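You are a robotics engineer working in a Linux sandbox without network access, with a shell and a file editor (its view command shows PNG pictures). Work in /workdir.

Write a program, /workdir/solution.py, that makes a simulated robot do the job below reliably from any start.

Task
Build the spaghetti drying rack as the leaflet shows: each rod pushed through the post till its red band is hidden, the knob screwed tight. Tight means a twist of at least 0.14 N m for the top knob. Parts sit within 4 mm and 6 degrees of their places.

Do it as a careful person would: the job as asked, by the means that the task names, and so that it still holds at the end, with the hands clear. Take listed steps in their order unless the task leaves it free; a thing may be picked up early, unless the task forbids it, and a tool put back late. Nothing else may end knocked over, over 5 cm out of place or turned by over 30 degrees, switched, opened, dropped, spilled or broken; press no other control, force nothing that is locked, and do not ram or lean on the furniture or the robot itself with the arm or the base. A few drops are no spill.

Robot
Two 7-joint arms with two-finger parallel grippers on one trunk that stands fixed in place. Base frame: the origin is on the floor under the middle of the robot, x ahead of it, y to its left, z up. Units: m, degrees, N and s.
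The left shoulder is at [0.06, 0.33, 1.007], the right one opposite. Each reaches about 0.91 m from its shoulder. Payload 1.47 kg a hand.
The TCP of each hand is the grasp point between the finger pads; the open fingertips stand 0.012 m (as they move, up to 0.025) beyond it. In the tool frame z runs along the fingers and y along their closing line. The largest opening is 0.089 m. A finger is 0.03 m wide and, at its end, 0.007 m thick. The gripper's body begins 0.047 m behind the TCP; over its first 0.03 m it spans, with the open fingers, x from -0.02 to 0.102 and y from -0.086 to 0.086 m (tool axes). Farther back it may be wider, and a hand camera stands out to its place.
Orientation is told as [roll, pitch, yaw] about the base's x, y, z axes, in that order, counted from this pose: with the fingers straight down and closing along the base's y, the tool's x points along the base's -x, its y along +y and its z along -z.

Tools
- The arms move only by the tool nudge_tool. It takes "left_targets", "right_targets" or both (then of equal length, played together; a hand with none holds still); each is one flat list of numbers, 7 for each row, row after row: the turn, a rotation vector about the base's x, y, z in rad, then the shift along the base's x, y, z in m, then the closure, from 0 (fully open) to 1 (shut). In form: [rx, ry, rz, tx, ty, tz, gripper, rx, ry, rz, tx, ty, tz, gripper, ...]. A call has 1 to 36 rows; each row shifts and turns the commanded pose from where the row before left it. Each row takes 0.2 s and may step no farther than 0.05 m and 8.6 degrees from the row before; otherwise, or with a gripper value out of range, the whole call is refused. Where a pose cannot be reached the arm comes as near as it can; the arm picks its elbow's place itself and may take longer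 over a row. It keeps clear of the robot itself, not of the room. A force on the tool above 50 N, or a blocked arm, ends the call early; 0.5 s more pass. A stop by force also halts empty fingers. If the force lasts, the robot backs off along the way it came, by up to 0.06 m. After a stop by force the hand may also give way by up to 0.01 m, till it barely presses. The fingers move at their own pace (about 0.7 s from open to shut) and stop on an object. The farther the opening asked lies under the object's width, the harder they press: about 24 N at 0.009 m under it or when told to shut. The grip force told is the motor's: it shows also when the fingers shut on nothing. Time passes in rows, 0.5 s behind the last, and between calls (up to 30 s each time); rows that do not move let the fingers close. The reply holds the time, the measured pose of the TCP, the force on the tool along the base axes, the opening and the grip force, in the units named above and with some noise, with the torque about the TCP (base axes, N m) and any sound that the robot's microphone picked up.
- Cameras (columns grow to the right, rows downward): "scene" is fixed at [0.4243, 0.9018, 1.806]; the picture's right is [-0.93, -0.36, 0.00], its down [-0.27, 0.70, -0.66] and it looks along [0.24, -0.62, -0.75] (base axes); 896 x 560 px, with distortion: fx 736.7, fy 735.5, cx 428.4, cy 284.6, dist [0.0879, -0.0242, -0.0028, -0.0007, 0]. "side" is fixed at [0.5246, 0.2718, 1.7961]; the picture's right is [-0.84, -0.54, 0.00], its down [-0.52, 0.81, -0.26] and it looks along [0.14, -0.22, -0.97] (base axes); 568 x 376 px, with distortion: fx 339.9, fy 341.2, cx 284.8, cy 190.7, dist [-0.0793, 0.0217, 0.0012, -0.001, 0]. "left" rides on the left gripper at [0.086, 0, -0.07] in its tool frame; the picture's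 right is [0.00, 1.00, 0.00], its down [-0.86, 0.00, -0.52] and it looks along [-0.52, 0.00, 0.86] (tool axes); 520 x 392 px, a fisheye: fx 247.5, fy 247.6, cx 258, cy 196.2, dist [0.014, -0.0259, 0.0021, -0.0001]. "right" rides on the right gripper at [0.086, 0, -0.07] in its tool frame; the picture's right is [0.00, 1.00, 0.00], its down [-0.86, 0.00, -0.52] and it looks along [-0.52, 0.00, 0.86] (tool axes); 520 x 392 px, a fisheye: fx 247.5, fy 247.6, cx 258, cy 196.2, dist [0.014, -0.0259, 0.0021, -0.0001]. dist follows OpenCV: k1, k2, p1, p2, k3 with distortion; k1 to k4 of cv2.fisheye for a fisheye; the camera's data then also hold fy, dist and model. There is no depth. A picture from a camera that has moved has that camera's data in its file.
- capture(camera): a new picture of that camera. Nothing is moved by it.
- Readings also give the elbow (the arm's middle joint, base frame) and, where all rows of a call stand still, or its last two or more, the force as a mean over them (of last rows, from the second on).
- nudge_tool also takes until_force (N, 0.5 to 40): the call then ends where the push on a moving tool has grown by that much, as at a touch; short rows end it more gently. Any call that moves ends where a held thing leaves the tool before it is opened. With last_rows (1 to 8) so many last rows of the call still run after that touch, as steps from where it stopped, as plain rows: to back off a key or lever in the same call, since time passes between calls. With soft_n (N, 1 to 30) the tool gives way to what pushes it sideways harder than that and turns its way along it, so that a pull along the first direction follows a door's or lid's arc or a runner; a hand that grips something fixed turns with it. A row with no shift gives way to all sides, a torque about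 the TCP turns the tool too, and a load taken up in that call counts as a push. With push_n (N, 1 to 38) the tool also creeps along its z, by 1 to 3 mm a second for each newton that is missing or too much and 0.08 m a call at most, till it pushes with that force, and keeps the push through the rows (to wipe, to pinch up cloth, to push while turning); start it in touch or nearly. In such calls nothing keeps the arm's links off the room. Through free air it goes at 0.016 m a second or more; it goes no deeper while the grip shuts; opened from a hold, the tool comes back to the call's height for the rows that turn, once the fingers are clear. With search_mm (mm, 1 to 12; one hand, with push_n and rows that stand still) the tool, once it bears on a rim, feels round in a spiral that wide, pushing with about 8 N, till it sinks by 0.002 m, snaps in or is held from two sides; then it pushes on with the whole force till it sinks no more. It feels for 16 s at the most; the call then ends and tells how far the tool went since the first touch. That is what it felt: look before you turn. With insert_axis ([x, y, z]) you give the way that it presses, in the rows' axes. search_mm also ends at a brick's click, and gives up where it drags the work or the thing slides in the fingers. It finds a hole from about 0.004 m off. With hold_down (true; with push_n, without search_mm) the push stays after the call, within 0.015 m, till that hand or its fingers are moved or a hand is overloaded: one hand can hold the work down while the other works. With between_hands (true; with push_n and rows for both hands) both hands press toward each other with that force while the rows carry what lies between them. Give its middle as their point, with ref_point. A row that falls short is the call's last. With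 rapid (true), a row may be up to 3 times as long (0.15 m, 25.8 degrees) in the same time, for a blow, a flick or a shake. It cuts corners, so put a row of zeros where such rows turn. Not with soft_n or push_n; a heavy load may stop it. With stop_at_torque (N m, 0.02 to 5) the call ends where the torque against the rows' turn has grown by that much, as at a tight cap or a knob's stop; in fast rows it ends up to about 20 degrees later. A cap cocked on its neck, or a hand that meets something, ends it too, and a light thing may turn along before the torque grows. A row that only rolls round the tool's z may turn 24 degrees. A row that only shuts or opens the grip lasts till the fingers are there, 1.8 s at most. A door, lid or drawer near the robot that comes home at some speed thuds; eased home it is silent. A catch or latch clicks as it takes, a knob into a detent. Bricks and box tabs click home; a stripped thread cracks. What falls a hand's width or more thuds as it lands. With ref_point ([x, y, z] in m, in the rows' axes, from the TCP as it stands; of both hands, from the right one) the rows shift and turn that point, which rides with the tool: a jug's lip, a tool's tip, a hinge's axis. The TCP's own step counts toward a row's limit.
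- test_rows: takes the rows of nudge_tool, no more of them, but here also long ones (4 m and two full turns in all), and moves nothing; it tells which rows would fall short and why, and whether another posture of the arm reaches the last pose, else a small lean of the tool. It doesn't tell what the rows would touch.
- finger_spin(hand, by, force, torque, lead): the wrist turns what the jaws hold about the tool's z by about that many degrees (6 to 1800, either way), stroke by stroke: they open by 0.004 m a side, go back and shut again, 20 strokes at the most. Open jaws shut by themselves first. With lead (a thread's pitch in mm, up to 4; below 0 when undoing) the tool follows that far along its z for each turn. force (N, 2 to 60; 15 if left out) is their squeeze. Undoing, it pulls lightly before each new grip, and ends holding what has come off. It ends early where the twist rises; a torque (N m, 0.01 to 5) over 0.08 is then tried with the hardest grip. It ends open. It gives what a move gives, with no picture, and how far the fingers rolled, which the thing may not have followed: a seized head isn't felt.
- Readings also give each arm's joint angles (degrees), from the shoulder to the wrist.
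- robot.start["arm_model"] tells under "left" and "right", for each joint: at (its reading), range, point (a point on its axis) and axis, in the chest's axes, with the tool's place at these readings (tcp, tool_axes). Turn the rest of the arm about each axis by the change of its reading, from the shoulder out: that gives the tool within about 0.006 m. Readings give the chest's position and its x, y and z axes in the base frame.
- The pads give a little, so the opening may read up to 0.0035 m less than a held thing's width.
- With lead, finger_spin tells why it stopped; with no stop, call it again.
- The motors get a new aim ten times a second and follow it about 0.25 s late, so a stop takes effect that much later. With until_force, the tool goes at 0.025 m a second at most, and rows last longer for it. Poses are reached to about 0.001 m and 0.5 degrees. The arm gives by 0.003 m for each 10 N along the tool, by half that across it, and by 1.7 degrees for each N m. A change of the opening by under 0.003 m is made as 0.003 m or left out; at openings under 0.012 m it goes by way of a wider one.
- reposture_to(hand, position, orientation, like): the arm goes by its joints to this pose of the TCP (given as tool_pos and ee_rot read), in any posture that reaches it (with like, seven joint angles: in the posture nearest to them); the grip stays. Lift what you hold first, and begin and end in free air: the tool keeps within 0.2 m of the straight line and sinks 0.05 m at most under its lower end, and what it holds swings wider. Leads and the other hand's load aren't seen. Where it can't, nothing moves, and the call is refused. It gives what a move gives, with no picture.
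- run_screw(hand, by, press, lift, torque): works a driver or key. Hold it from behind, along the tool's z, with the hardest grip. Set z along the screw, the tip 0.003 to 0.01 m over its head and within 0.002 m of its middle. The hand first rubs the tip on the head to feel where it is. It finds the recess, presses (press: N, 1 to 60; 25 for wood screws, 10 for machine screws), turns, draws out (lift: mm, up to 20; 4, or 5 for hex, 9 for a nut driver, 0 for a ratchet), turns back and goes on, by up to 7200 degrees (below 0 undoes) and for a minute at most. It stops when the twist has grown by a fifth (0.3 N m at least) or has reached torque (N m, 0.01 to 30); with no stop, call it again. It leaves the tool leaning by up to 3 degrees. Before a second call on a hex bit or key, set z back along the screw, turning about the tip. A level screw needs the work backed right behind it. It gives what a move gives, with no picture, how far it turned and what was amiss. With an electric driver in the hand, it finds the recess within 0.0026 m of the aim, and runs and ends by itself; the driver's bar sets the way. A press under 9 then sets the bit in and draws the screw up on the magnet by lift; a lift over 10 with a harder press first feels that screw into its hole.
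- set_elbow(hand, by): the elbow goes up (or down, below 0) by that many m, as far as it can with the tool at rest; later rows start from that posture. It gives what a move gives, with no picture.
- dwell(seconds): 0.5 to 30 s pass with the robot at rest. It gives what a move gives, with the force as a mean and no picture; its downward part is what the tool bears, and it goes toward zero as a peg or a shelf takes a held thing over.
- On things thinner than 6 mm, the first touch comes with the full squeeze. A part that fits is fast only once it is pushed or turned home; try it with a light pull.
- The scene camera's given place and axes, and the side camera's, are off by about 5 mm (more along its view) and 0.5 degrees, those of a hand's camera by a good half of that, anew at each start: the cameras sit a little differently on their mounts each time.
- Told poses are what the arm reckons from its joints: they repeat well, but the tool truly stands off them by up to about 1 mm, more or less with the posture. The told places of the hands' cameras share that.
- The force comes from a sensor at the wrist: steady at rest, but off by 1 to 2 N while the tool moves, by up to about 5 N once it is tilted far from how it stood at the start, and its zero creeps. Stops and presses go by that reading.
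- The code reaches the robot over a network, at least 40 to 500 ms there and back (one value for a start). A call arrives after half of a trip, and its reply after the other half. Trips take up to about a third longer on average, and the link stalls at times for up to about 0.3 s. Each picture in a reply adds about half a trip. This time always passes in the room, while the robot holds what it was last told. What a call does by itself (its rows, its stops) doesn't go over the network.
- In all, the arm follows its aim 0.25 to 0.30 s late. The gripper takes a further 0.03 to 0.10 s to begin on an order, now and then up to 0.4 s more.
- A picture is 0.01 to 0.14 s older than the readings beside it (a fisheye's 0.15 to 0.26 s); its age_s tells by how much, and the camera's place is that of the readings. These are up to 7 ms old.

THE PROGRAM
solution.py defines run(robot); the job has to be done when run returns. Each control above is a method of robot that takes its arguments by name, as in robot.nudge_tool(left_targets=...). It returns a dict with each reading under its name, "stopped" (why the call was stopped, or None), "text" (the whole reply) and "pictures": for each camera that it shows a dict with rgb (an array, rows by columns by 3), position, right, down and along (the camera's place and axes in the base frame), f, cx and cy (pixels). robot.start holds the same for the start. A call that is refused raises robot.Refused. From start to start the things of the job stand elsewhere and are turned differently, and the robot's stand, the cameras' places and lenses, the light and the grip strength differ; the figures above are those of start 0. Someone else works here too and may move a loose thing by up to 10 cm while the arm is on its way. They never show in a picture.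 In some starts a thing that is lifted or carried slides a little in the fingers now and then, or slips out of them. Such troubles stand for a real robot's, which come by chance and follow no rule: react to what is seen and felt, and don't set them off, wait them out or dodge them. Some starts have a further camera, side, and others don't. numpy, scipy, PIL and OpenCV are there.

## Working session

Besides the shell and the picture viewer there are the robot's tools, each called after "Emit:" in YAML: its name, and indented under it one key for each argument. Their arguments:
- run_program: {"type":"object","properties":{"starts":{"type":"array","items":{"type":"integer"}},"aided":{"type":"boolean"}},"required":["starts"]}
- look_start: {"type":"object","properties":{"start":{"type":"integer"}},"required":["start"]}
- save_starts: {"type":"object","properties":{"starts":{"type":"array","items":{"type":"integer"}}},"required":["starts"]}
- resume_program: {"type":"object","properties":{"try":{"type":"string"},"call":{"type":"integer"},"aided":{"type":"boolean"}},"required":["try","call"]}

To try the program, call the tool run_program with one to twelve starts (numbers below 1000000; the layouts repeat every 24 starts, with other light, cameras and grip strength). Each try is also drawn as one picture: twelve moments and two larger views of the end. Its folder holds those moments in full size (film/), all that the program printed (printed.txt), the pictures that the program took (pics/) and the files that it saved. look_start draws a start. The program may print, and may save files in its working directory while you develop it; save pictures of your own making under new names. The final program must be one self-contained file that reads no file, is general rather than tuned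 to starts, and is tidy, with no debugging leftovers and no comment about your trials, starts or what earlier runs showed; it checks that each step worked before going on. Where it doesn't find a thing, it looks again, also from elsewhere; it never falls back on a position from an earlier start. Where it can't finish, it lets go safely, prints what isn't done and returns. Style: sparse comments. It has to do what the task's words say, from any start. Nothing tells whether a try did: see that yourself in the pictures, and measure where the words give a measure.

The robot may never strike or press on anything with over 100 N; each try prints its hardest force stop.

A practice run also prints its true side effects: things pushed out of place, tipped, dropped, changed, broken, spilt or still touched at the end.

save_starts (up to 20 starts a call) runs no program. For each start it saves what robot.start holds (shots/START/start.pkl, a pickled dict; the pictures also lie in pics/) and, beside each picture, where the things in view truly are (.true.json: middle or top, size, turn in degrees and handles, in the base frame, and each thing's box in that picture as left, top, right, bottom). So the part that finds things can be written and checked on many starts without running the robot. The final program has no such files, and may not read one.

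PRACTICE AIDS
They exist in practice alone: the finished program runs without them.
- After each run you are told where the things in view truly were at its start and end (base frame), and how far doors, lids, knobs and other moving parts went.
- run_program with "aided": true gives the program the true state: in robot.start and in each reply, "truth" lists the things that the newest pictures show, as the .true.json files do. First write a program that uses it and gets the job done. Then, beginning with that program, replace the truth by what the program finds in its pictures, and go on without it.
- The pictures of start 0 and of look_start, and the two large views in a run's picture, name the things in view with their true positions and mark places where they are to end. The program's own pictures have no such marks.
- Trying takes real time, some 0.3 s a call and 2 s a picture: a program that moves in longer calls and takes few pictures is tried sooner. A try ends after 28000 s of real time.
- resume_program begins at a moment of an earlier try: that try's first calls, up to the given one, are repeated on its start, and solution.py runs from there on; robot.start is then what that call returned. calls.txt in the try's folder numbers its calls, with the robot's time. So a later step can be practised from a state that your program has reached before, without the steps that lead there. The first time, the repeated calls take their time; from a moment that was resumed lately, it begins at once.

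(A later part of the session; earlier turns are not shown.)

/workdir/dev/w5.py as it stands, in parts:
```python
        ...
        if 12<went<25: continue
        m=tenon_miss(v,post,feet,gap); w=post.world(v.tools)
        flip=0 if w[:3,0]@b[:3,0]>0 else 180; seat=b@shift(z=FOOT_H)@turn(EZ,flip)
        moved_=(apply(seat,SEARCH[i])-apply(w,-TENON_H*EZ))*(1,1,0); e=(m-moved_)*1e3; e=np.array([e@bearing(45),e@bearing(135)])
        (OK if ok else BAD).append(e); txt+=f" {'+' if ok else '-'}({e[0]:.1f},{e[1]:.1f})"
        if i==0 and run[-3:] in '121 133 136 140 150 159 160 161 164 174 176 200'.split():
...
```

View /workdir/dev/v/a.png

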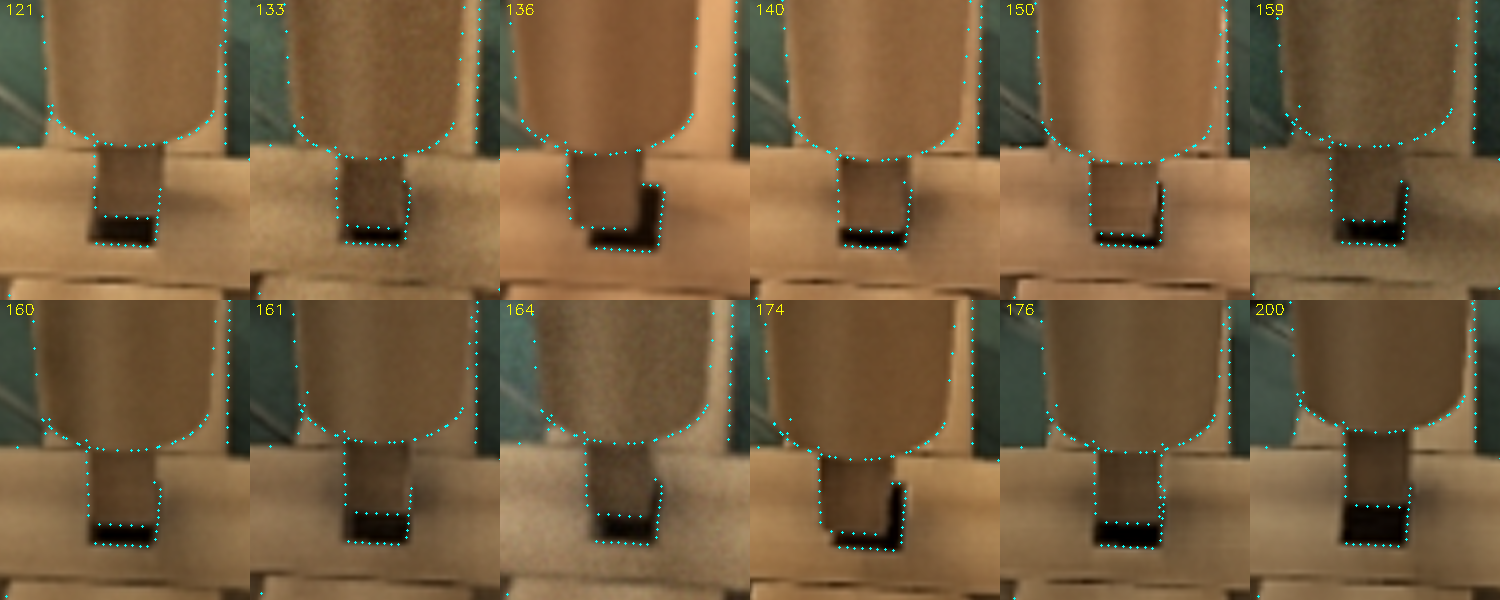

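```bash
cd /workdir/dev; sed -e 's/m=tenon_miss(v,post,feet,gap); w=post.world(v.tools)/w=post.world(v.tools); g0=gap; gap=apply(w,-TENON_H*EZ)[2]-b[2,3]-FOOT_H; m=tenon_miss(v,post,feet,gap)/' -e 's/{e\[1\]:.1f})"/{e[1]:.1f}|{(g0-gap)*1e3:.1f})"/' w5.py > w6.py; python3 w6.py
```

```text
121  -(-1.8,-0.2|4.8) -(-1.5,0.0|4.4) 0.89 0.95
122  +(1.4,0.2|-1.4) 0.84 0.96
123  +(2.9,0.2|-2.2) 0.88 0.96
125  +(2.4,0.1|-1.9) 0.89 0.96
127  +(1.8,0.5|-1.3) 0.87 0.95
129  +(2.4,0.1|-2.3) 0.87 0.97
130  +(-1.9,0.0|0.4) 0.74 0.94
131  +(-1.3,0.1|-1.1) 0.87 0.96
133  -(-0.0,0.1|2.8) -(0.4,0.1|3.9) 0.81 0.95
134  -(1.4,0.2|4.8) +(1.4,-1.5|-0.8) 0.77 0.94
135  +(2.2,0.3|-2.9) 0.86 0.95
136  -(0.9,-4.5|0.1) -(1.0,-4.8|-1.2) 0.84 0.96
137  +(1.2,0.1|-1.2) 0.89 0.96
138  +(1.3,0.3|-0.8) 0.89 0.97
139  +(1.2,0.2|-1.5) 0.81 0.94
140  -(1.0,0.2|0.5) -(0.5,0.2|3.4) 0.86 0.94
141  +(1.0,0.1|-2.0) 0.93 0.93
142  +(2.3,-0.2|-1.0) 0.85 0.96
143  +(1.8,-0.0|-1.6) 0.89 0.97
145  +(2.3,0.2|-0.7) 0.88 0.94
148  +(1.4,0.2|-0.8) 0.89 0.96
150  -(3.5,0.1|-1.2) -(3.6,-0.4|-0.2) +(2.7,-0.3|-1.9) 0.91 0.96
163  +(3.2,0.2|-0.8) 0.89 0.96
156  +(-1.1,0.1|-2.9) 0.93 0.95
159  -(-2.3,0.0|-0.8) -(-2.5,0.2|-0.5) -(-3.3,0.0|-0.9) -(-0.9,0.1|2.9) -(-1.2,-1.2|3.4) -(-1.7,1.0|3.9) -(-4.2,-0.1|1.1) +(0.5,-0.1|0.3) 0.85 0.96
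160  -(-1.6,0.2|5.4) -(-1.4,-0.2|5.0) -(-2.4,-0.2|6.9) +(-0.0,-0.1|0.5) 0.89 0.95
161  -(-2.3,-0.0|-1.6) -(-2.0,0.0|-1.0) -(-3.2,-0.1|-0.9) -(-1.7,0.2|3.9) -(-2.3,-1.5|-0.2) -(-2.6,1.3|-0.1) -(-4.4,0.0|-0.5) +(0.0,-0.1|-0.8) 0.90 0.96
162  +(1.6,0.4|-0.9) 0.86 0.94
164  -(-3.1,-0.4|-0.9) -(-2.5,-0.1|0.3) -(-3.9,-0.2|0.5) 0.85 0.95
174  -(2.2,0.3|4.5) -(1.5,0.2|4.2) +(0.6,0.2|0.6) 0.86 0.93
175  +(1.2,0.2|-1.5) 0.90 0.96
176  -(0.1,-0.5|1.5) +(-0.1,0.0|-1.8) 0.90 0.93
200  -(-6.7,-0.1|0.9) -(-6.7,-0.7|0.8) -(-7.4,-0.6|1.3) -(-5.8,-0.7|2.5) -(-7.6,-2.1|2.1) -(-7.3,0.1|2.3) -(-8.9,-0.9|1.0) -(-4.7,-0.5|1.8) 0.87 0.96
ok 41 [0.8674 0.0632] [1.1603 0.3028]
```

```bash
cd /workdir; wc -l src/*.py; cat src/g_job.py
```

```text
   108 src/a_geom.py
   263 src/b_shapes.py
   205 src/c_fit.py
   234 src/d_find.py
   187 src/e_arm.py
   400 src/f_work.py
   781 src/g_job.py
  2178 total


# ---------------------------------------------------------------- the job

BUILD_YAW, ROD_HEADING, POST_LAG, KNOB_GRIP, TIGHT = 45, 80, 8, 0.04, 0.14
ROD_GRASPS = (0.07, 58), (0.056, 60), (0.045, 62), (0.09, 58), (0.1, 45)
TIPPING, FOOT_HEADING, FROM_EDGE = (-27, 63), 50, (0.13, 0.1, 0.075, 0.045)
ABOVE = (0, 25), (-45, 22), (45, 22), (-20, 12), (20, 35), (-80, 25)
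RINGS = (0.0011, 0), (0.0022, 0), (0.0018, 45)
SEARCH = np.array([0 * EX] * 2 + [radius * bearing(start + a) for radius, start in RINGS for a in (0, 180, 90, 270)])
SEATED_POST, STANDING_FOOT = give(2, (1, 1, 3)), give((3, 3, 0.3), (0.1, 0.1, 3))


def facing(place, held, heading):
    """The tool pose that brings a round part to its place with the camera towards heading."""
    tool = place @ inv(held)
    return turn(place[:3, 2], heading - azimuth(tool[:3, 0]), place[:3, 3]) @ tool


def foot_grasps(foot, offsets=(0.045, 0.07, 0.09)):
    grasps = [(turn(EZ, flip) @ hand_at((-offset, 0, FOOT_H - 0.002), 0, tilt), offset * 400 + tilt)
              for offset in offsets for tilt in (0, 25, 45) for flip in (0, 180)]
    grasps.sort(key=lambda g: g[1] + 0.05 * abs(azimuth((foot.pose @ g[0])[:3, 0])))
    return [grasp for grasp, _ in grasps]


def knob_hold(middle, heading, tilt):
    return hand_at(middle, heading, tilt, 0.0184) @ shift(x=0.003)


def axis_grasp(body, height, sense, tilt, depth):
    """A grasp across a lying round part, in the part's frame."""
    point = apply(body.pose, (0, 0, height))
    slope = np.degrees(np.arcsin(sense * body.axis[2]))
    return inv(body.pose) @ hand_at(point, azimuth(sense * body.axis), tilt + slope, depth)


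def corner_depth(tilt, under):
    """The depth of a tilted grasp at which the fingers' lowest corner is that far under the point taken."""
    return 0.025 + (0.015 * np.sin(np.radians(tilt)) - under) / np.cos(np.radians(tilt))


class Job(Workshop):
    def __init__(self, robot):
        super().__init__(robot)
        self.base = self.post = self.knob = None
        self.tight, self.checks_due, self.lift = False, 0, 0.0
        self.mishaps = Failed, robot.Refused, ValueError

    def part(self, kind):
        if not self.parts(kind):
            raise Failed(f'the {kind.name} is not in sight')
        return self.parts(kind)[0]

    def add(self, body):
        if body in self.loose:
            self.loose.remove(body)
        self.built.append(body)
        return body

    def fit_rack(self, views, reach=3):
        """Follows the feet and the post, which has some play in them; one that shows badly goes with the other."""
        before = {body: body.pose for body in (self.base, self.post) if body}
        fit(views, list(before), [STANDING_FOOT, SEATED_POST][:len(before)], self.bodies, reach)
        best = best_of(before)
        for body, pose in before.items():
            if body.score < 0.4:
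                body.pose = frame(best.at - before[best][:3, 3]) @ pose if best.score >= 0.4 else pose
        if best.score < 0.4:
            raise Failed('the rack is not where it was')
        if self.post:
            play = wrap(azimuth(self.post.pose[:3, 0]) - azimuth(self.base.axis), 90)
            if self.post.shape.filled == RODS or abs(play) > 7:
                self.post.pose = self.post.pose @ turn(EZ, -play)

    def post_top(self):
        return apply(self.post.pose, POST_H * EZ)

    def choose_site(self):
        """A place where the feet can turn and both hands reach the post."""
        room, inset = self.room([b for b in self.loose if isinstance(b.shape, (LowerFoot, Knob))])
        distance = norm((GRID - self.chains[LEFT].shoulder)[..., :2], axis=-1)
        cost = (0.5 * distance + 10 * np.maximum(SWEEP + 0.008 - room, 0) + np.maximum(SWEEP + 0.03 - room, 0)
                + 3 * np.maximum(0.11 - inset, 0) + 8 * np.maximum(distance - 0.605, 0) + (inset < 0.06))
        offset, tilt = ROD_GRASPS[0]
        for i in np.argsort(cost[::2, ::2], axis=None)[:400:4]:
            site = GRID[::2, ::2].reshape(-1, 3)[i] + self.table * EZ
            top = site + (FOOT_H + POST_H) * EZ
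            threading = hand_at(top - offset * bearing(ROD_HEADING), ROD_HEADING, tilt)
            if self.reaches(LEFT, hand_at(top + 0.07 * EZ, 0)) and self.reaches(RIGHT, threading):
                self.site = site
                return
        raise Failed('there is no room to build the rack')

    def handy(self, point):
        """Whether the left arm gets to a point past the finished rack."""
        way, rack = ((p - self.chains[LEFT].shoulder)[:2] for p in (point, self.base.at if self.base else self.site))
        return norm(np.clip(rack @ way / (way @ way), 0, 1) * way - rack) > SWEEP + 0.06

    def tipping_place(self, knob):
        """A spot, well in from the table's edge, and a heading at which the left hand can tip the knob over."""
        for inset, heading in product(FROM_EDGE, (0, -40, -80)):
            spots = self.spots(knob, 0.04, self.chains[LEFT].shoulder, (0 * EX, 0.1 * bearing(heading)), inset)
            for spot in spots[:30:3]:
                poses = [knob_hold(spot + 0.0185 * EZ + 0.01 * EX, heading, tilt) for tilt in TIPPING]
                if all(self.can_put(LEFT, knob, pose, 0.06) for pose in poses):
                    return [(spot, heading)]
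        return []

    def waiting_places(self, knob):
        """Spots at which the left hand can take the knob later, those well in from the table's edge first."""
        for inset in FROM_EDGE:
            spots = [s for s in self.spots(knob, 0.03, self.chains[LEFT].shoulder, from_edge=inset) if self.handy(s)]
            free = (s for s in spots[:40:2] if self.can_put(LEFT, knob, hand_at(s + (0.01, 0, KNOB_GRIP), 0), 0.056))
            yield from islice(free, 4)

    def knob_moves(self, knob):
        """Ways to pick the knob up and set it down, those that leave it nearest to ready first."""
        lies, moves, bench = abs(knob.axis[2]) < 0.7, [], self.tipping_place(knob)
        headings = sorted(wrap(azimuth(knob.axis) + np.arange(0, 360, 90)), key=abs) if lies else (0, -35, 35, -70, 70)
        spots = list(self.waiting_places(knob))
        for heading in headings:
            slope = np.degrees(np.arctan2(knob.axis @ bearing(heading), -knob.axis[2]))
            by_ends = abs(knob.axis @ bearing(heading + 90)) > 0.7
            for tip in (0,) if by_ends else (wrap(180 - slope), 90, -90, 0):
                for tilt in (tilt for tilt in (0, *TIPPING, 30, 50) if -31 < tilt + tip < 68):
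                    rise = 0 if by_ends else round(-np.cos(np.radians(slope + tip)))
                    grasp = inv(knob.pose) @ knob_hold(knob.middle, heading, tilt)
                    ready = [(spot, end) for spot in spots for end in (0, -40, 40)] if rise == 1 else []
                    halfway = [(spot, end + way) for spot, end in bench for way in ((90, -90) if by_ends else (0,))]
                    for rank, ends in ((2, ready), (rise, halfway * bool(rise < 1 or tip))):
                        places = [knob_hold(spot + 0.0185 * EZ, end, tilt + tip) @ inv(grasp) for spot, end in ends]
                        moves += [(-rank, abs(heading) + abs(tip) / 2, (grasp, 0.06, places))] if places else []
        return [move for *_, move in sorted(moves, key=lambda move: move[:2])]

    def knob_grasp(self, knob):
        grasps = [inv(knob.pose) @ hand_at(knob.at + KNOB_GRIP * EZ, heading) for heading in (0, -40, 40, -80, 80)]
        return next((grasp for grasp in grasps if self.can_take(LEFT, knob, grasp, 0.056)), None)

    def ready_knob(self):
        """Stands the knob upright where the left hand can take it once the rods are in."""
        for _ in range(6):
            knob = self.part(Knob)
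            hand = LEFT if knob.middle[1] > 0 else RIGHT
            self.make_way(hand)
            if self.strained(hand):
                self.go_home(hand)
            views = self.close_views(hand, knob.middle, 2, depth=0.1)
            seen = knob_at(views, knob.middle, [b for b in self.bodies if b is not knob]) if views else knob
            if seen.score < 0.55:
                self.lose(knob)
                raise Failed('the knob is not where it was')
            knob.pose = seen.pose
            if abs(knob.axis[2]) > 0.7:
                knob.pose = frame(knob.middle) @ turn(EX, 0 if knob.axis[2] > 0 else 180) @ shift(z=-KNOB_H / 2)
            if knob.axis[2] > 0.7 and (self.post or self.handy(knob.at)) and self.knob_grasp(knob) is not None:
                return knob
            self.carry(knob, self.knob_moves(knob), hand)
        raise Failed('the knob does not stand upright')

    def bring(self, body, grasps, opening, hand, wanted):
        """Lays a long part down at a place where wanted() finds a grasp on it for that hand."""
        near, places = np.array([0.66, 1.2 * HOME[hand][1, 3]]), []
        for yaw in (0, 30, -30, 60, -60, 90, -90):
            level = turn(np.cross(body.axis, EZ), -np.degrees(np.arcsin(body.axis[2])))
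            for spot in self.spots(body, 0.04, near, along(bearing(yaw), 0.12, 0.03))[:3]:
                for way in (0,) if isinstance(body.shape, Post) else (0, 180):
                    rot = (turn(EZ, yaw + way - azimuth(body.axis)) @ level @ body.pose)[:3, :3]
                    place = frame(spot + body.shape.rests * EZ, rot) @ shift(z=-body.shape.middle)
                    places.append((norm(spot[:2] - near) + abs(yaw) / 400, place))
        places.sort(key=lambda entry: entry[0])
        places = list(islice((place for _, place in places if wanted(Body(body.shape, place)) is not None), 12))
        self.carry(body, [(grasp, opening, places) for grasp in grasps], hand)

    def lay_lower_foot(self):
        if not self.parts(Knob):
            self.survey(thorough=True)
        if self.site is None:
            self.choose_site()
        if any(knob.axis[2] < 0.7 or not self.handy(knob.at) for knob in self.parts(Knob)):
            self.ready_knob()
        foot = self.part(LowerFoot)
        options = []
        for grasp in foot_grasps(foot):
            places = [upright(self.site, BUILD_YAW + flip) for flip in (0, 180)]
            options.append((grasp, 0.066, sorted(places, key=lambda p: abs(azimuth((p @ grasp)[:3, 0])))))
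        hand = self.carry(foot, options)
        fit([self.look(hand)], [foot], [give((4, 4, 1), (0.1, 0.1, 4))], self.bodies, reach=5)
        if foot.score < 0.6:
            self.lose(foot)
            raise Failed('the lower foot does not lie where it should')
        self.base = self.add(foot)

    def lower_in(self, body, seat, depth, point, views):
        """Lowers a held part by depth into the seat that seat() gives."""
        hand = body.hand
        for offset in SEARCH:
            self.go(hand, shift(z=depth + 0.005) @ seat() @ inv(body.pose), speed=0.06)
            pictures = views()
            self.check_hold(body, pictures)
            self.fit_rack(pictures, reach=2)
            goal = seat() @ frame(offset) @ inv(body.pose)
            self.go(hand, shift(z=depth + 0.003) @ goal, speed=0.04)
            self.home_in(hand, shift(z=depth + 0.003) @ goal, apply(body.pose, point), within=0.0003, free=-EZ)
            self.feel(hand, (0, 0, -depth - 0.008), 6, step=0.002)
            if self.width(hand) < 0.006:
                raise Failed(f'the {body.shape.name} slipped out')
            if body.world(self.tools())[2, 3] - seat()[2, 3] < 0.35 * depth:
                return
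            self.go(hand, shift(z=0.006) @ self.tool(hand), speed=0.04)
        raise Failed(f'the {body.shape.name} does not go in')

    def upper_foot_grasp(self, foot):
        return next((g for g in foot_grasps(foot, (0.045, 0.065)) if self.can_take(LEFT, foot, g, 0.062)), None)

    def cross_upper_foot(self):
        foot = self.part(UpperFoot)
        grasp = self.upper_foot_grasp(foot)
        if grasp is None:
            return self.bring(foot, foot_grasps(foot), 0.062, LEFT, self.upper_foot_grasp)
        self.make_way(LEFT)
        self.take(LEFT, foot, [grasp], 0.062)
        flip = min((90, -90), key=lambda a: abs(azimuth((self.base.pose @ turn(EZ, a) @ grasp)[:3, 0])))

        def seat():
            return self.base.pose @ turn(EZ, flip)

        self.travel(LEFT, shift(z=0.05) @ seat() @ inv(foot.pose))
        self.fit_rack([self.look(LEFT)], reach=5)
        self.lower_in(foot, seat, FOOT_H / 2, (0, 0, 0), lambda: [self.look(LEFT)])
        self.let_go(foot)
        self.go(LEFT, shift(z=0.08) @ self.aim[LEFT], speed=0.12)
        self.loose.remove(foot)
        if not self.see_cross([self.look(LEFT)]):
            self.lost.append(foot.middle)
            raise Failed('the feet are not joined')

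    def see_cross(self, views):
        cross = Body(Cross(), self.base.pose)
        fit(views, [cross], [STANDING_FOOT], reach=3)
        if cross.score > 0.72:
            self.base, self.built = cross, [cross]
        return self.base is cross

    def turn_cross(self, degrees):
        """Turns the joined feet on the table by the upper one."""
        grasps = [self.base.pose @ turn(EZ, a) @ hand_at((-0.05, 0, FOOT_H - 0.002), 0) for a in (90, -90)]
        start = min(grasps, key=lambda g: abs(wrap(azimuth(g[:3, 0]) + degrees / 2 + 20)))
        self.make_way(LEFT)
        self.grip(LEFT, 0.066)
        self.travel(LEFT, shift(z=0.05) @ start)
        self.feel(LEFT, (0, 0, -0.05), 4)
        self.grip(LEFT)
        turns = [turn(EZ, a, self.base.at) for a in np.linspace(0, degrees, int(abs(degrees) / 4) + 2)[1:]]
        self.play(LEFT, [t @ start for t in turns + turns[-1:] * 2])
        self.base.pose = turns[-1] @ self.base.pose
        self.grip(LEFT, 0.066)
        self.go(LEFT, shift(z=0.08) @ self.aim[LEFT], speed=0.12)
        self.fit_rack([self.look(LEFT)], reach=8)

    def post_grasp(self, post):
        grasps = [axis_grasp(post, height, 1, 0, 0.01) for height in (0.12, 0.1, 0.08) if abs(azimuth(post.axis)) < 100]
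        return next((grasp for grasp in grasps if self.can_take(LEFT, post, grasp, 0.056)), None)

    def stand_post(self):
        post = self.part(Post)
        grasp = self.post_grasp(post)
        if grasp is None:
            grasps = [axis_grasp(post, 0.14 - sense * offset, sense, tilt, 0.012)
                      for offset in (0, 0.06) for tilt in (0, 25, 45) for sense in (1, -1)]
            return self.bring(post, grasps, 0.056, LEFT, self.post_grasp)
        need = wrap(BUILD_YAW - 90 - azimuth((self.base.pose @ grasp)[:3, 2]), 180)
        if abs(need) > 22:
            return self.turn_cross(need)
        self.make_way(LEFT)
        self.take(LEFT, post, [grasp], 0.056)
        flip = min((0, 180), key=lambda a: abs(azimuth((self.base.pose @ turn(EZ, a) @ grasp)[:3, 2]) + 45))

        def seat():
            return self.base.pose @ shift(z=FOOT_H) @ turn(EZ, flip)
< truncated lines 290-485 >
...Body(Post(rods, True), self.post.pose)])
        self.post.shape = Post(rods + [off], seated=True)
        if not off and len(rods) + 1 < RODS:
            self.checks_due = due
        self.go(RIGHT, frame(-0.08 * way) @ self.aim[RIGHT])
        self.go_home(RIGHT)

    def see_rod(self, views):
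        """Looks for a rod in the lowest empty hole."""
        hole = self.post.pose @ hole_frame(self.post.shape.filled)
        rod = Body(Rod(), hole @ shift(z=band_offset(views, hole, [self.post])))
        fit(views, [rod], [give((1, 1, 2), (2, 2, 0.1))], self.bodies)
        if rod.score > 0.5:
            self.post.shape = Post(self.post.shape.rods + [apply(inv(hole), rod.at)[2]], seated=True)
            self.loose = [body for body in self.loose if not same_place(body, rod)]
            self.checks_due = 2

    def measure_rods(self):
        """Sees from above how far each rod is off centre."""
        for hand in (RIGHT, LEFT):
            self.rest(hand)
        found = [[] for _ in self.post.shape.rods]
        for view in self.close_views(LEFT, self.post_top() - 0.1 * EZ, 3, depth=0.2, sides=ABOVE):
            self.fit_rack([view], reach=4)
            for k, rod in enumerate(threaded_rods(view, self.post, self.bodies)):
                found[k] += [apply(inv(self.post.pose @ hole_frame(k)), rod.at)[2]] if rod else []
        self.go_home(LEFT)
        if not all(found):
            raise Failed('not all rods are seen in the post')
        self.post.shape = Post([np.median(offsets) for offsets in found], seated=True)

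    def centre_rod(self, k, attempt):
        """Takes a rod that is in the post by one end and slides it to the middle."""
        rods = self.post.shape.rods
        rod = Body(Rod(), self.post.pose @ hole_frame(k) @ shift(z=rods[k]))

        def end_grasp(sense, back=0.0):
            return rod.pose @ axis_grasp(rod, -sense * (ROD_L / 2 - 0.03 + back), sense, 58, corner_depth(58, 0.009))

        def awkward(hand, sense):
            return abs(wrap(azimuth(sense * rod.axis) + 50 * np.sign(HOME[hand][1, 3])))

        ways = [(hand, sense) for hand in HANDS for sense in (1, -1)
                if awkward(hand, sense) < 75 and self.clearance(hand, end_grasp(sense), 0.026) > 0.002
                and self.reaches(hand, end_grasp(sense), end_grasp(sense, 0.06))]
        if not ways:
            raise Failed(f'rod {k + 1} is out of reach')
        hand, sense = sorted(ways, key=lambda way: awkward(*way))[attempt % len(ways)]
        by_right = [way for way in ways if way[0] == RIGHT]
        if by_right and abs(rods[k]) > 0.008 and not attempt and not self.knob:
            hand, sense = by_right[0]
            self.hold_post(azimuth(self.hole(len(rods) - 1)[:3, 2]))
        self.grip(hand, 0.026)
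        self.travel(hand, end_grasp(sense, 0.06))
        view = self.look(hand)
        self.fit_rack([view], reach=4)
        rod.pose = self.post.pose @ hole_frame(k) @ shift(z=rods[k])
        seen = threaded_rods(view, self.post, self.bodies)[k]
        if seen:
            rod.pose = seen.pose @ shift(z=apply(inv(seen.pose), rod.at)[2])
        way = sense * rod.axis
        self.go(hand, end_grasp(sense, 0.04), speed=0.06)
        if self.feel(hand, 0.04 * way, 3) or not Rod.grips[0] < self.grip(hand) < Rod.grips[1]:
            raise Failed(f'the fingers missed rod {k + 1}')
        goal = self.tool(hand)[:3, 3] - rods[k] * rod.axis
        self.push_to(hand, lambda: way * ((goal - self.tool(hand)[:3, 3]) @ way))
        self.grip(hand, 0.026)
        self.post.shape = Post(rods[:k] + [0.0] + rods[k + 1:], seated=True)
        self.go(hand, frame(-0.06 * way) @ self.aim[hand], speed=0.06)
        self.free_hand(hand)
        self.make_way(hand)

    def centre_rods(self):
        self.checks_due -= 1
        for attempt, slack in enumerate((0.0022, 0.0025, 0.003, 0.003)):
            self.measure_rods()
            crooked = [k for k, off in enumerate(self.post.shape.rods) if abs(off) > slack]
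            if not crooked:
                self.checks_due = 0
                return
            for k in crooked if attempt < 3 else ():
                self.centre_rod(k, attempt // 2 + 1 - self.checks_due)
        raise Failed('a rod stays off centre')

    def side_view(self):
        """The right hand's pose with its camera level with the post's top."""
        return hand_at(self.post_top() - 0.25 * bearing(ROD_HEADING), ROD_HEADING, 100) @ shift(-0.086, 0, 0.07)

    def way_to_stud(self, knob):
        """The way from the held knob's mouth to the stud's tip, seen from above and from the side."""
        views = [self.look(hand) for hand in HANDS]
        self.check_hold(knob, views)
        self.fit_rack(views)
        above, beside = (stud_offset(view, self.post, knob, self.bodies) for view in views)
        first, second = (unit(np.cross(EZ, self.post_top() - view.pose[:3, 3])) for view in views)
        return np.linalg.solve([first, second, EZ], [above @ first, beside @ second, beside[2]])

    def set_knob(self):
        if self.foot_hold() is None:
            self.turn_for_hold()
        knob = self.ready_knob()
        self.make_way(LEFT)
        self.take(LEFT, knob, [self.knob_grasp(knob)], 0.056)
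        self.travel(LEFT, facing(self.post.pose @ shift(z=POST_H + STUD_H + 0.018), knob.pose, 0))
        self.travel(RIGHT, self.side_view())
        self.way_to_stud(knob)
        self.go(LEFT, facing(self.post.pose @ shift(z=POST_H + STUD_H + 0.005), knob.pose, 0), speed=0.05)
        for offset in 0.9 * SEARCH:
            for _ in range(4):
                miss = self.way_to_stud(knob) + offset
                if norm(miss[:2]) < 0.0003:
                    break
                self.home_in(LEFT, frame(miss) @ self.tool(LEFT), knob.at, within=0.0002, free=-EZ)
            self.feel(LEFT, (0, 0, miss[2] - 0.009), 4, step=0.002)
            if self.way_to_stud(knob)[2] > 0.003:
                self.let_go(knob)
                self.knob = self.add(knob)
                return
            self.go(LEFT, shift(z=0.004) @ self.tool(LEFT), speed=0.04)
        raise Failed('the knob does not go on its stud')

    def foot_end(self, arm):
        heading = azimuth(self.base.axis) + arm
        return hand_at(self.base.at - 0.118 * bearing(heading) + 0.021 * EZ, heading, 66, 0.018)

    def foot_hold(self):
        """The arm of the feet whose end the right hand can take, as its angle from the lower foot."""
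        for arm in sorted((0, 90, 180, 270), key=lambda arm: abs(wrap(azimuth(self.base.axis) + arm - FOOT_HEADING))):
            back = frame(-0.06 * bearing(azimuth(self.base.axis) + arm))
            poses = [self.foot_end(arm), back @ self.foot_end(arm)]
            if all(self.fits(RIGHT, pose, 0.07) for pose in poses) and self.reaches(RIGHT, *poses):
                return arm
        return None

    def turn_for_hold(self):
        """Turns the rack until a foot points to where the right hand has room."""
        self.make_way(LEFT)
        need = wrap(FOOT_HEADING - 5 - azimuth(self.base.axis), 90)
        self.hold_post(azimuth(self.hole(RODS - 1)[:3, 2]))
        self.spin_rack(need + np.sign(need) * POST_LAG, self.lift)
        self.rest(LEFT)

    def hold_feet(self):
        """Takes the end of a foot with the right hand, so that the rack cannot turn; gives the way back."""
        self.grip(RIGHT, 0.07)
        arm = self.foot_hold()
        if arm is None:
            raise Failed('the feet are out of reach')
        back = -0.06 * bearing(azimuth(self.base.axis) + arm)
        self.travel(RIGHT, frame(back + 0.03 * EZ) @ self.foot_end(arm))
        self.fit_rack([self.look(hand) for hand in HANDS])
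        self.go(RIGHT, frame(back + 0.03 * EZ) @ self.foot_end(arm), speed=0.08)
        self.feel(RIGHT, -0.028 * EZ, 8, step=0.005)
        if self.feel(RIGHT, -back, 8, step=0.005) or not Cross.grips[0] < self.grip(RIGHT) < Cross.grips[1]:
            raise Failed('the fingers missed the foot')
        return frame(back + 0.004 * EZ)

    def tighten_knob(self):
        height = self.knob.at[2] - self.post_top()[2] + KNOB_GRIP
        if norm(self.aim[LEFT][:3, 3] - self.over_post(0, height)[:3, 3]) > 0.01:
            self.grip(LEFT, 0.06)
            self.travel(LEFT, self.over_post(0, height + 0.028))
        back = self.hold_feet()
        self.fit_rack([self.look(LEFT)])
        for _ in range(8):
            self.go(LEFT, self.over_post(azimuth(self.aim[LEFT][:3, 0]), max(height, KNOB_GRIP)), speed=0.04)
            self.call('finger_spin', hand=LEFT, by=720, lead=1.0, torque=1.5 * TIGHT)
            self.aim[LEFT], self.closure[LEFT] = self.tool(LEFT), 1 - self.width(LEFT) / OPEN
            height, twisted = self.aim[LEFT][2, 3] - self.post_top()[2], 'rose to the torque' in self.text
            if twisted:
                break
        self.grip(LEFT, 0.056)
        self.grip(RIGHT, 0.07)
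        self.go(RIGHT, back @ self.aim[RIGHT], speed=0.08)
        self.move(LEFT, self.over_post(azimuth(self.aim[LEFT][:3, 0]), height + 0.035), speed=0.08)
        self.travel(RIGHT, self.side_view())
        views = [self.look(hand) for hand in HANDS]
        self.fit_rack(views)
        self.see_knob(views)
        if not (twisted and self.knob and stud_offset(views[1], self.post, self.knob, self.bodies)[2] > STUD_H - 0.002):
            raise Failed('the knob is not screwed down')
        self.tight, self.checks_due = True, 2

    def see_knob(self, views):
        """Looks for the knob on the stud."""
        if self.knob:
            self.built.remove(self.knob)
        knob = Body(Knob(), self.post.pose @ shift(z=POST_H + 0.003))
        fit(views, [knob], [give((2, 2, 5), (2, 2, 0.1))], self.bodies, reach=5)
        self.knob = self.add(knob) if knob.score > 0.5 else None

    def survey(self, thorough):
        """Finds out afresh how far the rack is built and where the other parts lie."""
        views = [self.look(camera) for camera in (*HANDS, 'scene')]
        if self.base:
            self.find_rack(views)
        points = self.lost[-2:] + [np.array([0.68, y, 0]) for y in (0.3, -0.3) if thorough]
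        for point in points:
            hand = LEFT if point[1] > 0 else RIGHT
            views += self.close_views(hand, np.array([min(point[0], 0.75), point[1], self.table]), 2, depth=0.2)
            self.go_home(hand)
        if self.base and isinstance(self.base.shape, LowerFoot):
            self.see_cross(views)
        elif self.base and not self.post:
            self.see_post(views)
        elif self.post and self.post.shape.filled < RODS:
            self.see_rod(views)
        elif self.post and not self.tight:
            self.approach(RIGHT, self.side_view())
            self.see_knob([self.look(RIGHT)])
            self.go_home(RIGHT)
        done = (self.base, self.base and isinstance(self.base.shape, Cross), self.post, self.knob)
        kinds = [kind for kind, built in zip((LowerFoot, UpperFoot, Post, Knob), done) if not built]
        self.loose, self.lost = self.parts((Rod, *kinds)), []
        if self.loose:
            fit(views, self.loose, [resting_give(body) for body in self.loose], self.built)
        self.loose = [body for body in self.loose if body.score > 0.6]
        self.find_loose(views, [kind() for kind in kinds])
        for reach in (6, 3) if self.loose else ():
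            fit(views, self.loose, [resting_give(body) for body in self.loose], self.built, reach)
        self.loose = [body for body in self.loose if body.score > 0.42]

    def sees_rack(self, views):
        try:
            self.fit_rack(views, reach=8)
        except Failed:
            return False
        return all(body.score > 0.35 for body in (self.base, self.post) if body)

    def find_rack(self, views):
        """Finds what is built again, also where it has been shifted or has come apart."""
        if self.sees_rack(views):
            return
        found = isinstance(self.base.shape, Cross) and find_bars(views, self.table, [self.base.shape], [])
        if found:
            turned = wrap(azimuth(found[0].axis) - azimuth(self.base.axis), 90 if self.post else 180)
            move = frame((found[0].at - self.base.at) * (1, 1, 0)) @ turn(EZ, turned, self.base.at)
            for body in self.built:
                body.pose = move @ body.pose
            self.site = self.base.at
        if self.post:
            self.post.pose = upright(self.base.at + FOOT_H * EZ, azimuth(self.post.pose[:3, 0]))
        if self.sees_rack(views) or self.post and self.post.shape.filled:
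            return
        self.base, self.post = self.base if found else None, None
        self.built = [self.base] if found else []

    def next_step(self):
        if self.bare is None:
            return 'finding the parts', self.first_look
        if not self.base:
            return 'the lower foot', self.lay_lower_foot
        if isinstance(self.base.shape, LowerFoot):
            return 'the upper foot', self.cross_upper_foot
        if not self.post:
            return 'the post', self.stand_post
        if self.checks_due:
            return f'centring the rods up to rod {self.post.shape.filled}', self.centre_rods
        if self.post.shape.filled < RODS:
            return f'rod {self.post.shape.filled + 1}', self.push_rod
        if not self.knob:
            return 'the knob', self.set_knob
        return ('tightening the knob', self.tighten_knob) if not self.tight else (None, None)

    def clear_hands(self):
        for hand in (RIGHT, LEFT):
            try:
                self.free_hand(hand)
            except self.mishaps as trouble:
                print(f'Clearing the hands: {trouble}.')

    def build(self):
        """Works through the leaflet; after a step that failed it frees the hands and looks again."""
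        tries, troubles = {}, 0
        while True:
            name, step = self.next_step()
            tries[name] = tries.get(name, 0) + 1
            if step is None or tries[name] > 7:
                return name
            try:
                step()
                troubles = 0
            except self.mishaps as trouble:
                print(f'Trouble with {name}: {trouble}.')
                troubles += 1
                self.clear_hands()
                try:
                    if self.bare is not None:
                        self.survey(thorough=troubles > 1)
                except self.mishaps as trouble:
                    print(f'Looking again: {trouble}.')


def run(robot):
    job = Job(robot)
    try:
        left = job.build()
    finally:
        job.clear_hands()
    crooked = [k + 1 for k, off in enumerate(job.post.shape.rods if job.post else ()) if abs(off) > 0.003]
    if crooked:
        print(f'Not done: rods {crooked} are off centre.')
    if left:
        print(f'Not done: {left} and what follows it.')
    if not left and not crooked:
        print('The rack is built and the knob is tight.')
```

```bash
cd /workdir; cat dev/w5.py; echo ------; cat dev/w6.py; echo -----; cat /tmp/p1.py; cat dev/mk.sh
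```

```text
from S import *
import sys
class Tenon(Post):
    """The lower end of the post."""
    def edges(self, eye):
        edges = np.vstack([super().edges(eye), rim(POST_R, 0, -1, eye, 40)])
        edges[:, 9:] = ANY
        return edges[edges[:, 2] < 0.05]

def tenon_miss(view, post, feet, gap=None):
    eye, pose = view.pose[:3, 3], post.world(view.tools)
    across = unit(np.cross(EZ, pose[:3, 3] - eye))
    ends = [Body(Tenon(), frame(up + aside) @ pose) for up in along(EZ, 0.008) for aside in along(across, 0.003, 0.003)]
    for end in ends:
        fit([view], [end], [give(2, 0.3)], reach=2)
    end, cross = best_of(ends), Body(feet.shape, feet.pose)
    fit([view], [cross], [give(4, 0.3)], [end], reach=5)
    fit([view], [cross], [give(2, 1)], [end], reach=1.5)
    mouth, tip = apply(cross.pose, FOOT_H * EZ), apply(end.pose, -TENON_H * EZ)
    tip = eye + (tip - eye) * (mouth[2] + gap - eye[2]) / (tip[2] - eye[2])
    global LAST; LAST=end,cross
    return (mouth - tip) * (1, 1, 0)
if __name__=='__main__':
  C=pickle.load(open('/tmp/tenon.pkl','rb')); OK=[];BAD=[]; ims=[]
  for run,R in C.items():
    txt=''
    for i,(n,went,b,p) in enumerate(R[:8 if run[8:11]>'031' else 2]):
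        v=loadv(f'{run}/v{n:03d}.pkl'); post=Body(Post(),p,LEFT); feet=Body(Cross(),b)
        ok=went>20; gap=(went+2-26.5*ok-0.3)*1e-3
        if 12<went<25: continue
        m=tenon_miss(v,post,feet,gap); w=post.world(v.tools)
        flip=0 if w[:3,0]@b[:3,0]>0 else 180; seat=b@shift(z=FOOT_H)@turn(EZ,flip)
        moved_=(apply(seat,SEARCH[i])-apply(w,-TENON_H*EZ))*(1,1,0); e=(m-moved_)*1e3; e=np.array([e@bearing(45),e@bearing(135)])
        (OK if ok else BAD).append(e); txt+=f" {'+' if ok else '-'}({e[0]:.1f},{e[1]:.1f})"
        if i==0 and run[-3:] in '121 133 136 140 150 159 160 161 164 174 176 200'.split():
            c=np.round(v.project(b[:3,3]+(FOOT_H+.018)*EZ)*4).astype(int); im=draw(v,list(LAST),None,sc=4)[c[1]-150:c[1]+150,c[0]-125:c[0]+125]; cv2.putText(im,run[-3:],(4,14),0,.5,(0,255,255)); ims.append(im)
    if len(R)>1 or '+' in txt and abs(OK[-1]).max()>1: print(run[-3:],txt,f'{LAST[0].score:.2f} {LAST[1].score:.2f}')
  OK=np.array(OK); print('ok',len(OK),OK.mean(0),OK.std(0))
  cv2.imwrite('v/a.png',np.vstack([np.hstack(ims[:6]),np.hstack(ims[6:12])]))
------
from S import *
import sys
class Tenon(Post):
    """The lower end of the post."""
    def edges(self, eye):
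        edges = np.vstack([super().edges(eye), rim(POST_R, 0, -1, eye, 40)])
        edges[:, 9:] = ANY
        return edges[edges[:, 2] < 0.05]

def tenon_miss(view, post, feet, gap=None):
    eye, pose = view.pose[:3, 3], post.world(view.tools)
    across = unit(np.cross(EZ, pose[:3, 3] - eye))
    ends = [Body(Tenon(), frame(up + aside) @ pose) for up in along(EZ, 0.008) for aside in along(across, 0.003, 0.003)]
    for end in ends:
        fit([view], [end], [give(2, 0.3)], reach=2)
    end, cross = best_of(ends), Body(feet.shape, feet.pose)
    fit([view], [cross], [give(4, 0.3)], [end], reach=5)
    fit([view], [cross], [give(2, 1)], [end], reach=1.5)
    mouth, tip = apply(cross.pose, FOOT_H * EZ), apply(end.pose, -TENON_H * EZ)
    tip = eye + (tip - eye) * (mouth[2] + gap - eye[2]) / (tip[2] - eye[2])
    global LAST; LAST=end,cross
    return (mouth - tip) * (1, 1, 0)
if __name__=='__main__':
  C=pickle.load(open('/tmp/tenon.pkl','rb')); OK=[];BAD=[]; ims=[]
  for run,R in C.items():
    txt=''
    for i,(n,went,b,p) in enumerate(R[:8 if run[8:11]>'031' else 2]):
        v=loadv(f'{run}/v{n:03d}.pkl'); post=Body(Post(),p,LEFT); feet=Body(Cross(),b)
        ok=went>20; gap=(went+2-26.5*ok-0.3)*1e-3
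        if 12<went<25: continue
        w=post.world(v.tools); g0=gap; gap=apply(w,-TENON_H*EZ)[2]-b[2,3]-FOOT_H; m=tenon_miss(v,post,feet,gap)
        flip=0 if w[:3,0]@b[:3,0]>0 else 180; seat=b@shift(z=FOOT_H)@turn(EZ,flip)
        moved_=(apply(seat,SEARCH[i])-apply(w,-TENON_H*EZ))*(1,1,0); e=(m-moved_)*1e3; e=np.array([e@bearing(45),e@bearing(135)])
        (OK if ok else BAD).append(e); txt+=f" {'+' if ok else '-'}({e[0]:.1f},{e[1]:.1f}|{(g0-gap)*1e3:.1f})"
        if i==0 and run[-3:] in '121 133 136 140 150 159 160 161 164 174 176 200'.split():
            c=np.round(v.project(b[:3,3]+(FOOT_H+.018)*EZ)*4).astype(int); im=draw(v,list(LAST),None,sc=4)[c[1]-150:c[1]+150,c[0]-125:c[0]+125]; cv2.putText(im,run[-3:],(4,14),0,.5,(0,255,255)); ims.append(im)
    if len(R)>1 or '+' in txt and abs(OK[-1]).max()>1: print(run[-3:],txt,f'{LAST[0].score:.2f} {LAST[1].score:.2f}')
  OK=np.array(OK); print('ok',len(OK),OK.mean(0),OK.std(0))
  cv2.imwrite('v/a.png',np.vstack([np.hstack(ims[:6]),np.hstack(ims[6:12])]))
-----
import re
def sub(f,a,b):
    s=open(f).read(); assert s.count(a)==1,(f,a,s.count(a)); open(f,'w').write(s.replace(a,b))
def between(f,a,b,new):
    s=open(f).read(); i=s.index(a); j=s.index(b,i); open(f,'w').write(s[:i]+new+s[j:])
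#!/bin/sh
# mk.sh [extra files]: builds solution.py from src + extras
cd /workdir; cat src/*.py dev/devtail.py > dev/S.py
if [ $# -gt 0 ]; then cat dev/S.py "$@" > solution.py; else cat src/*.py > solution.py; fi
```

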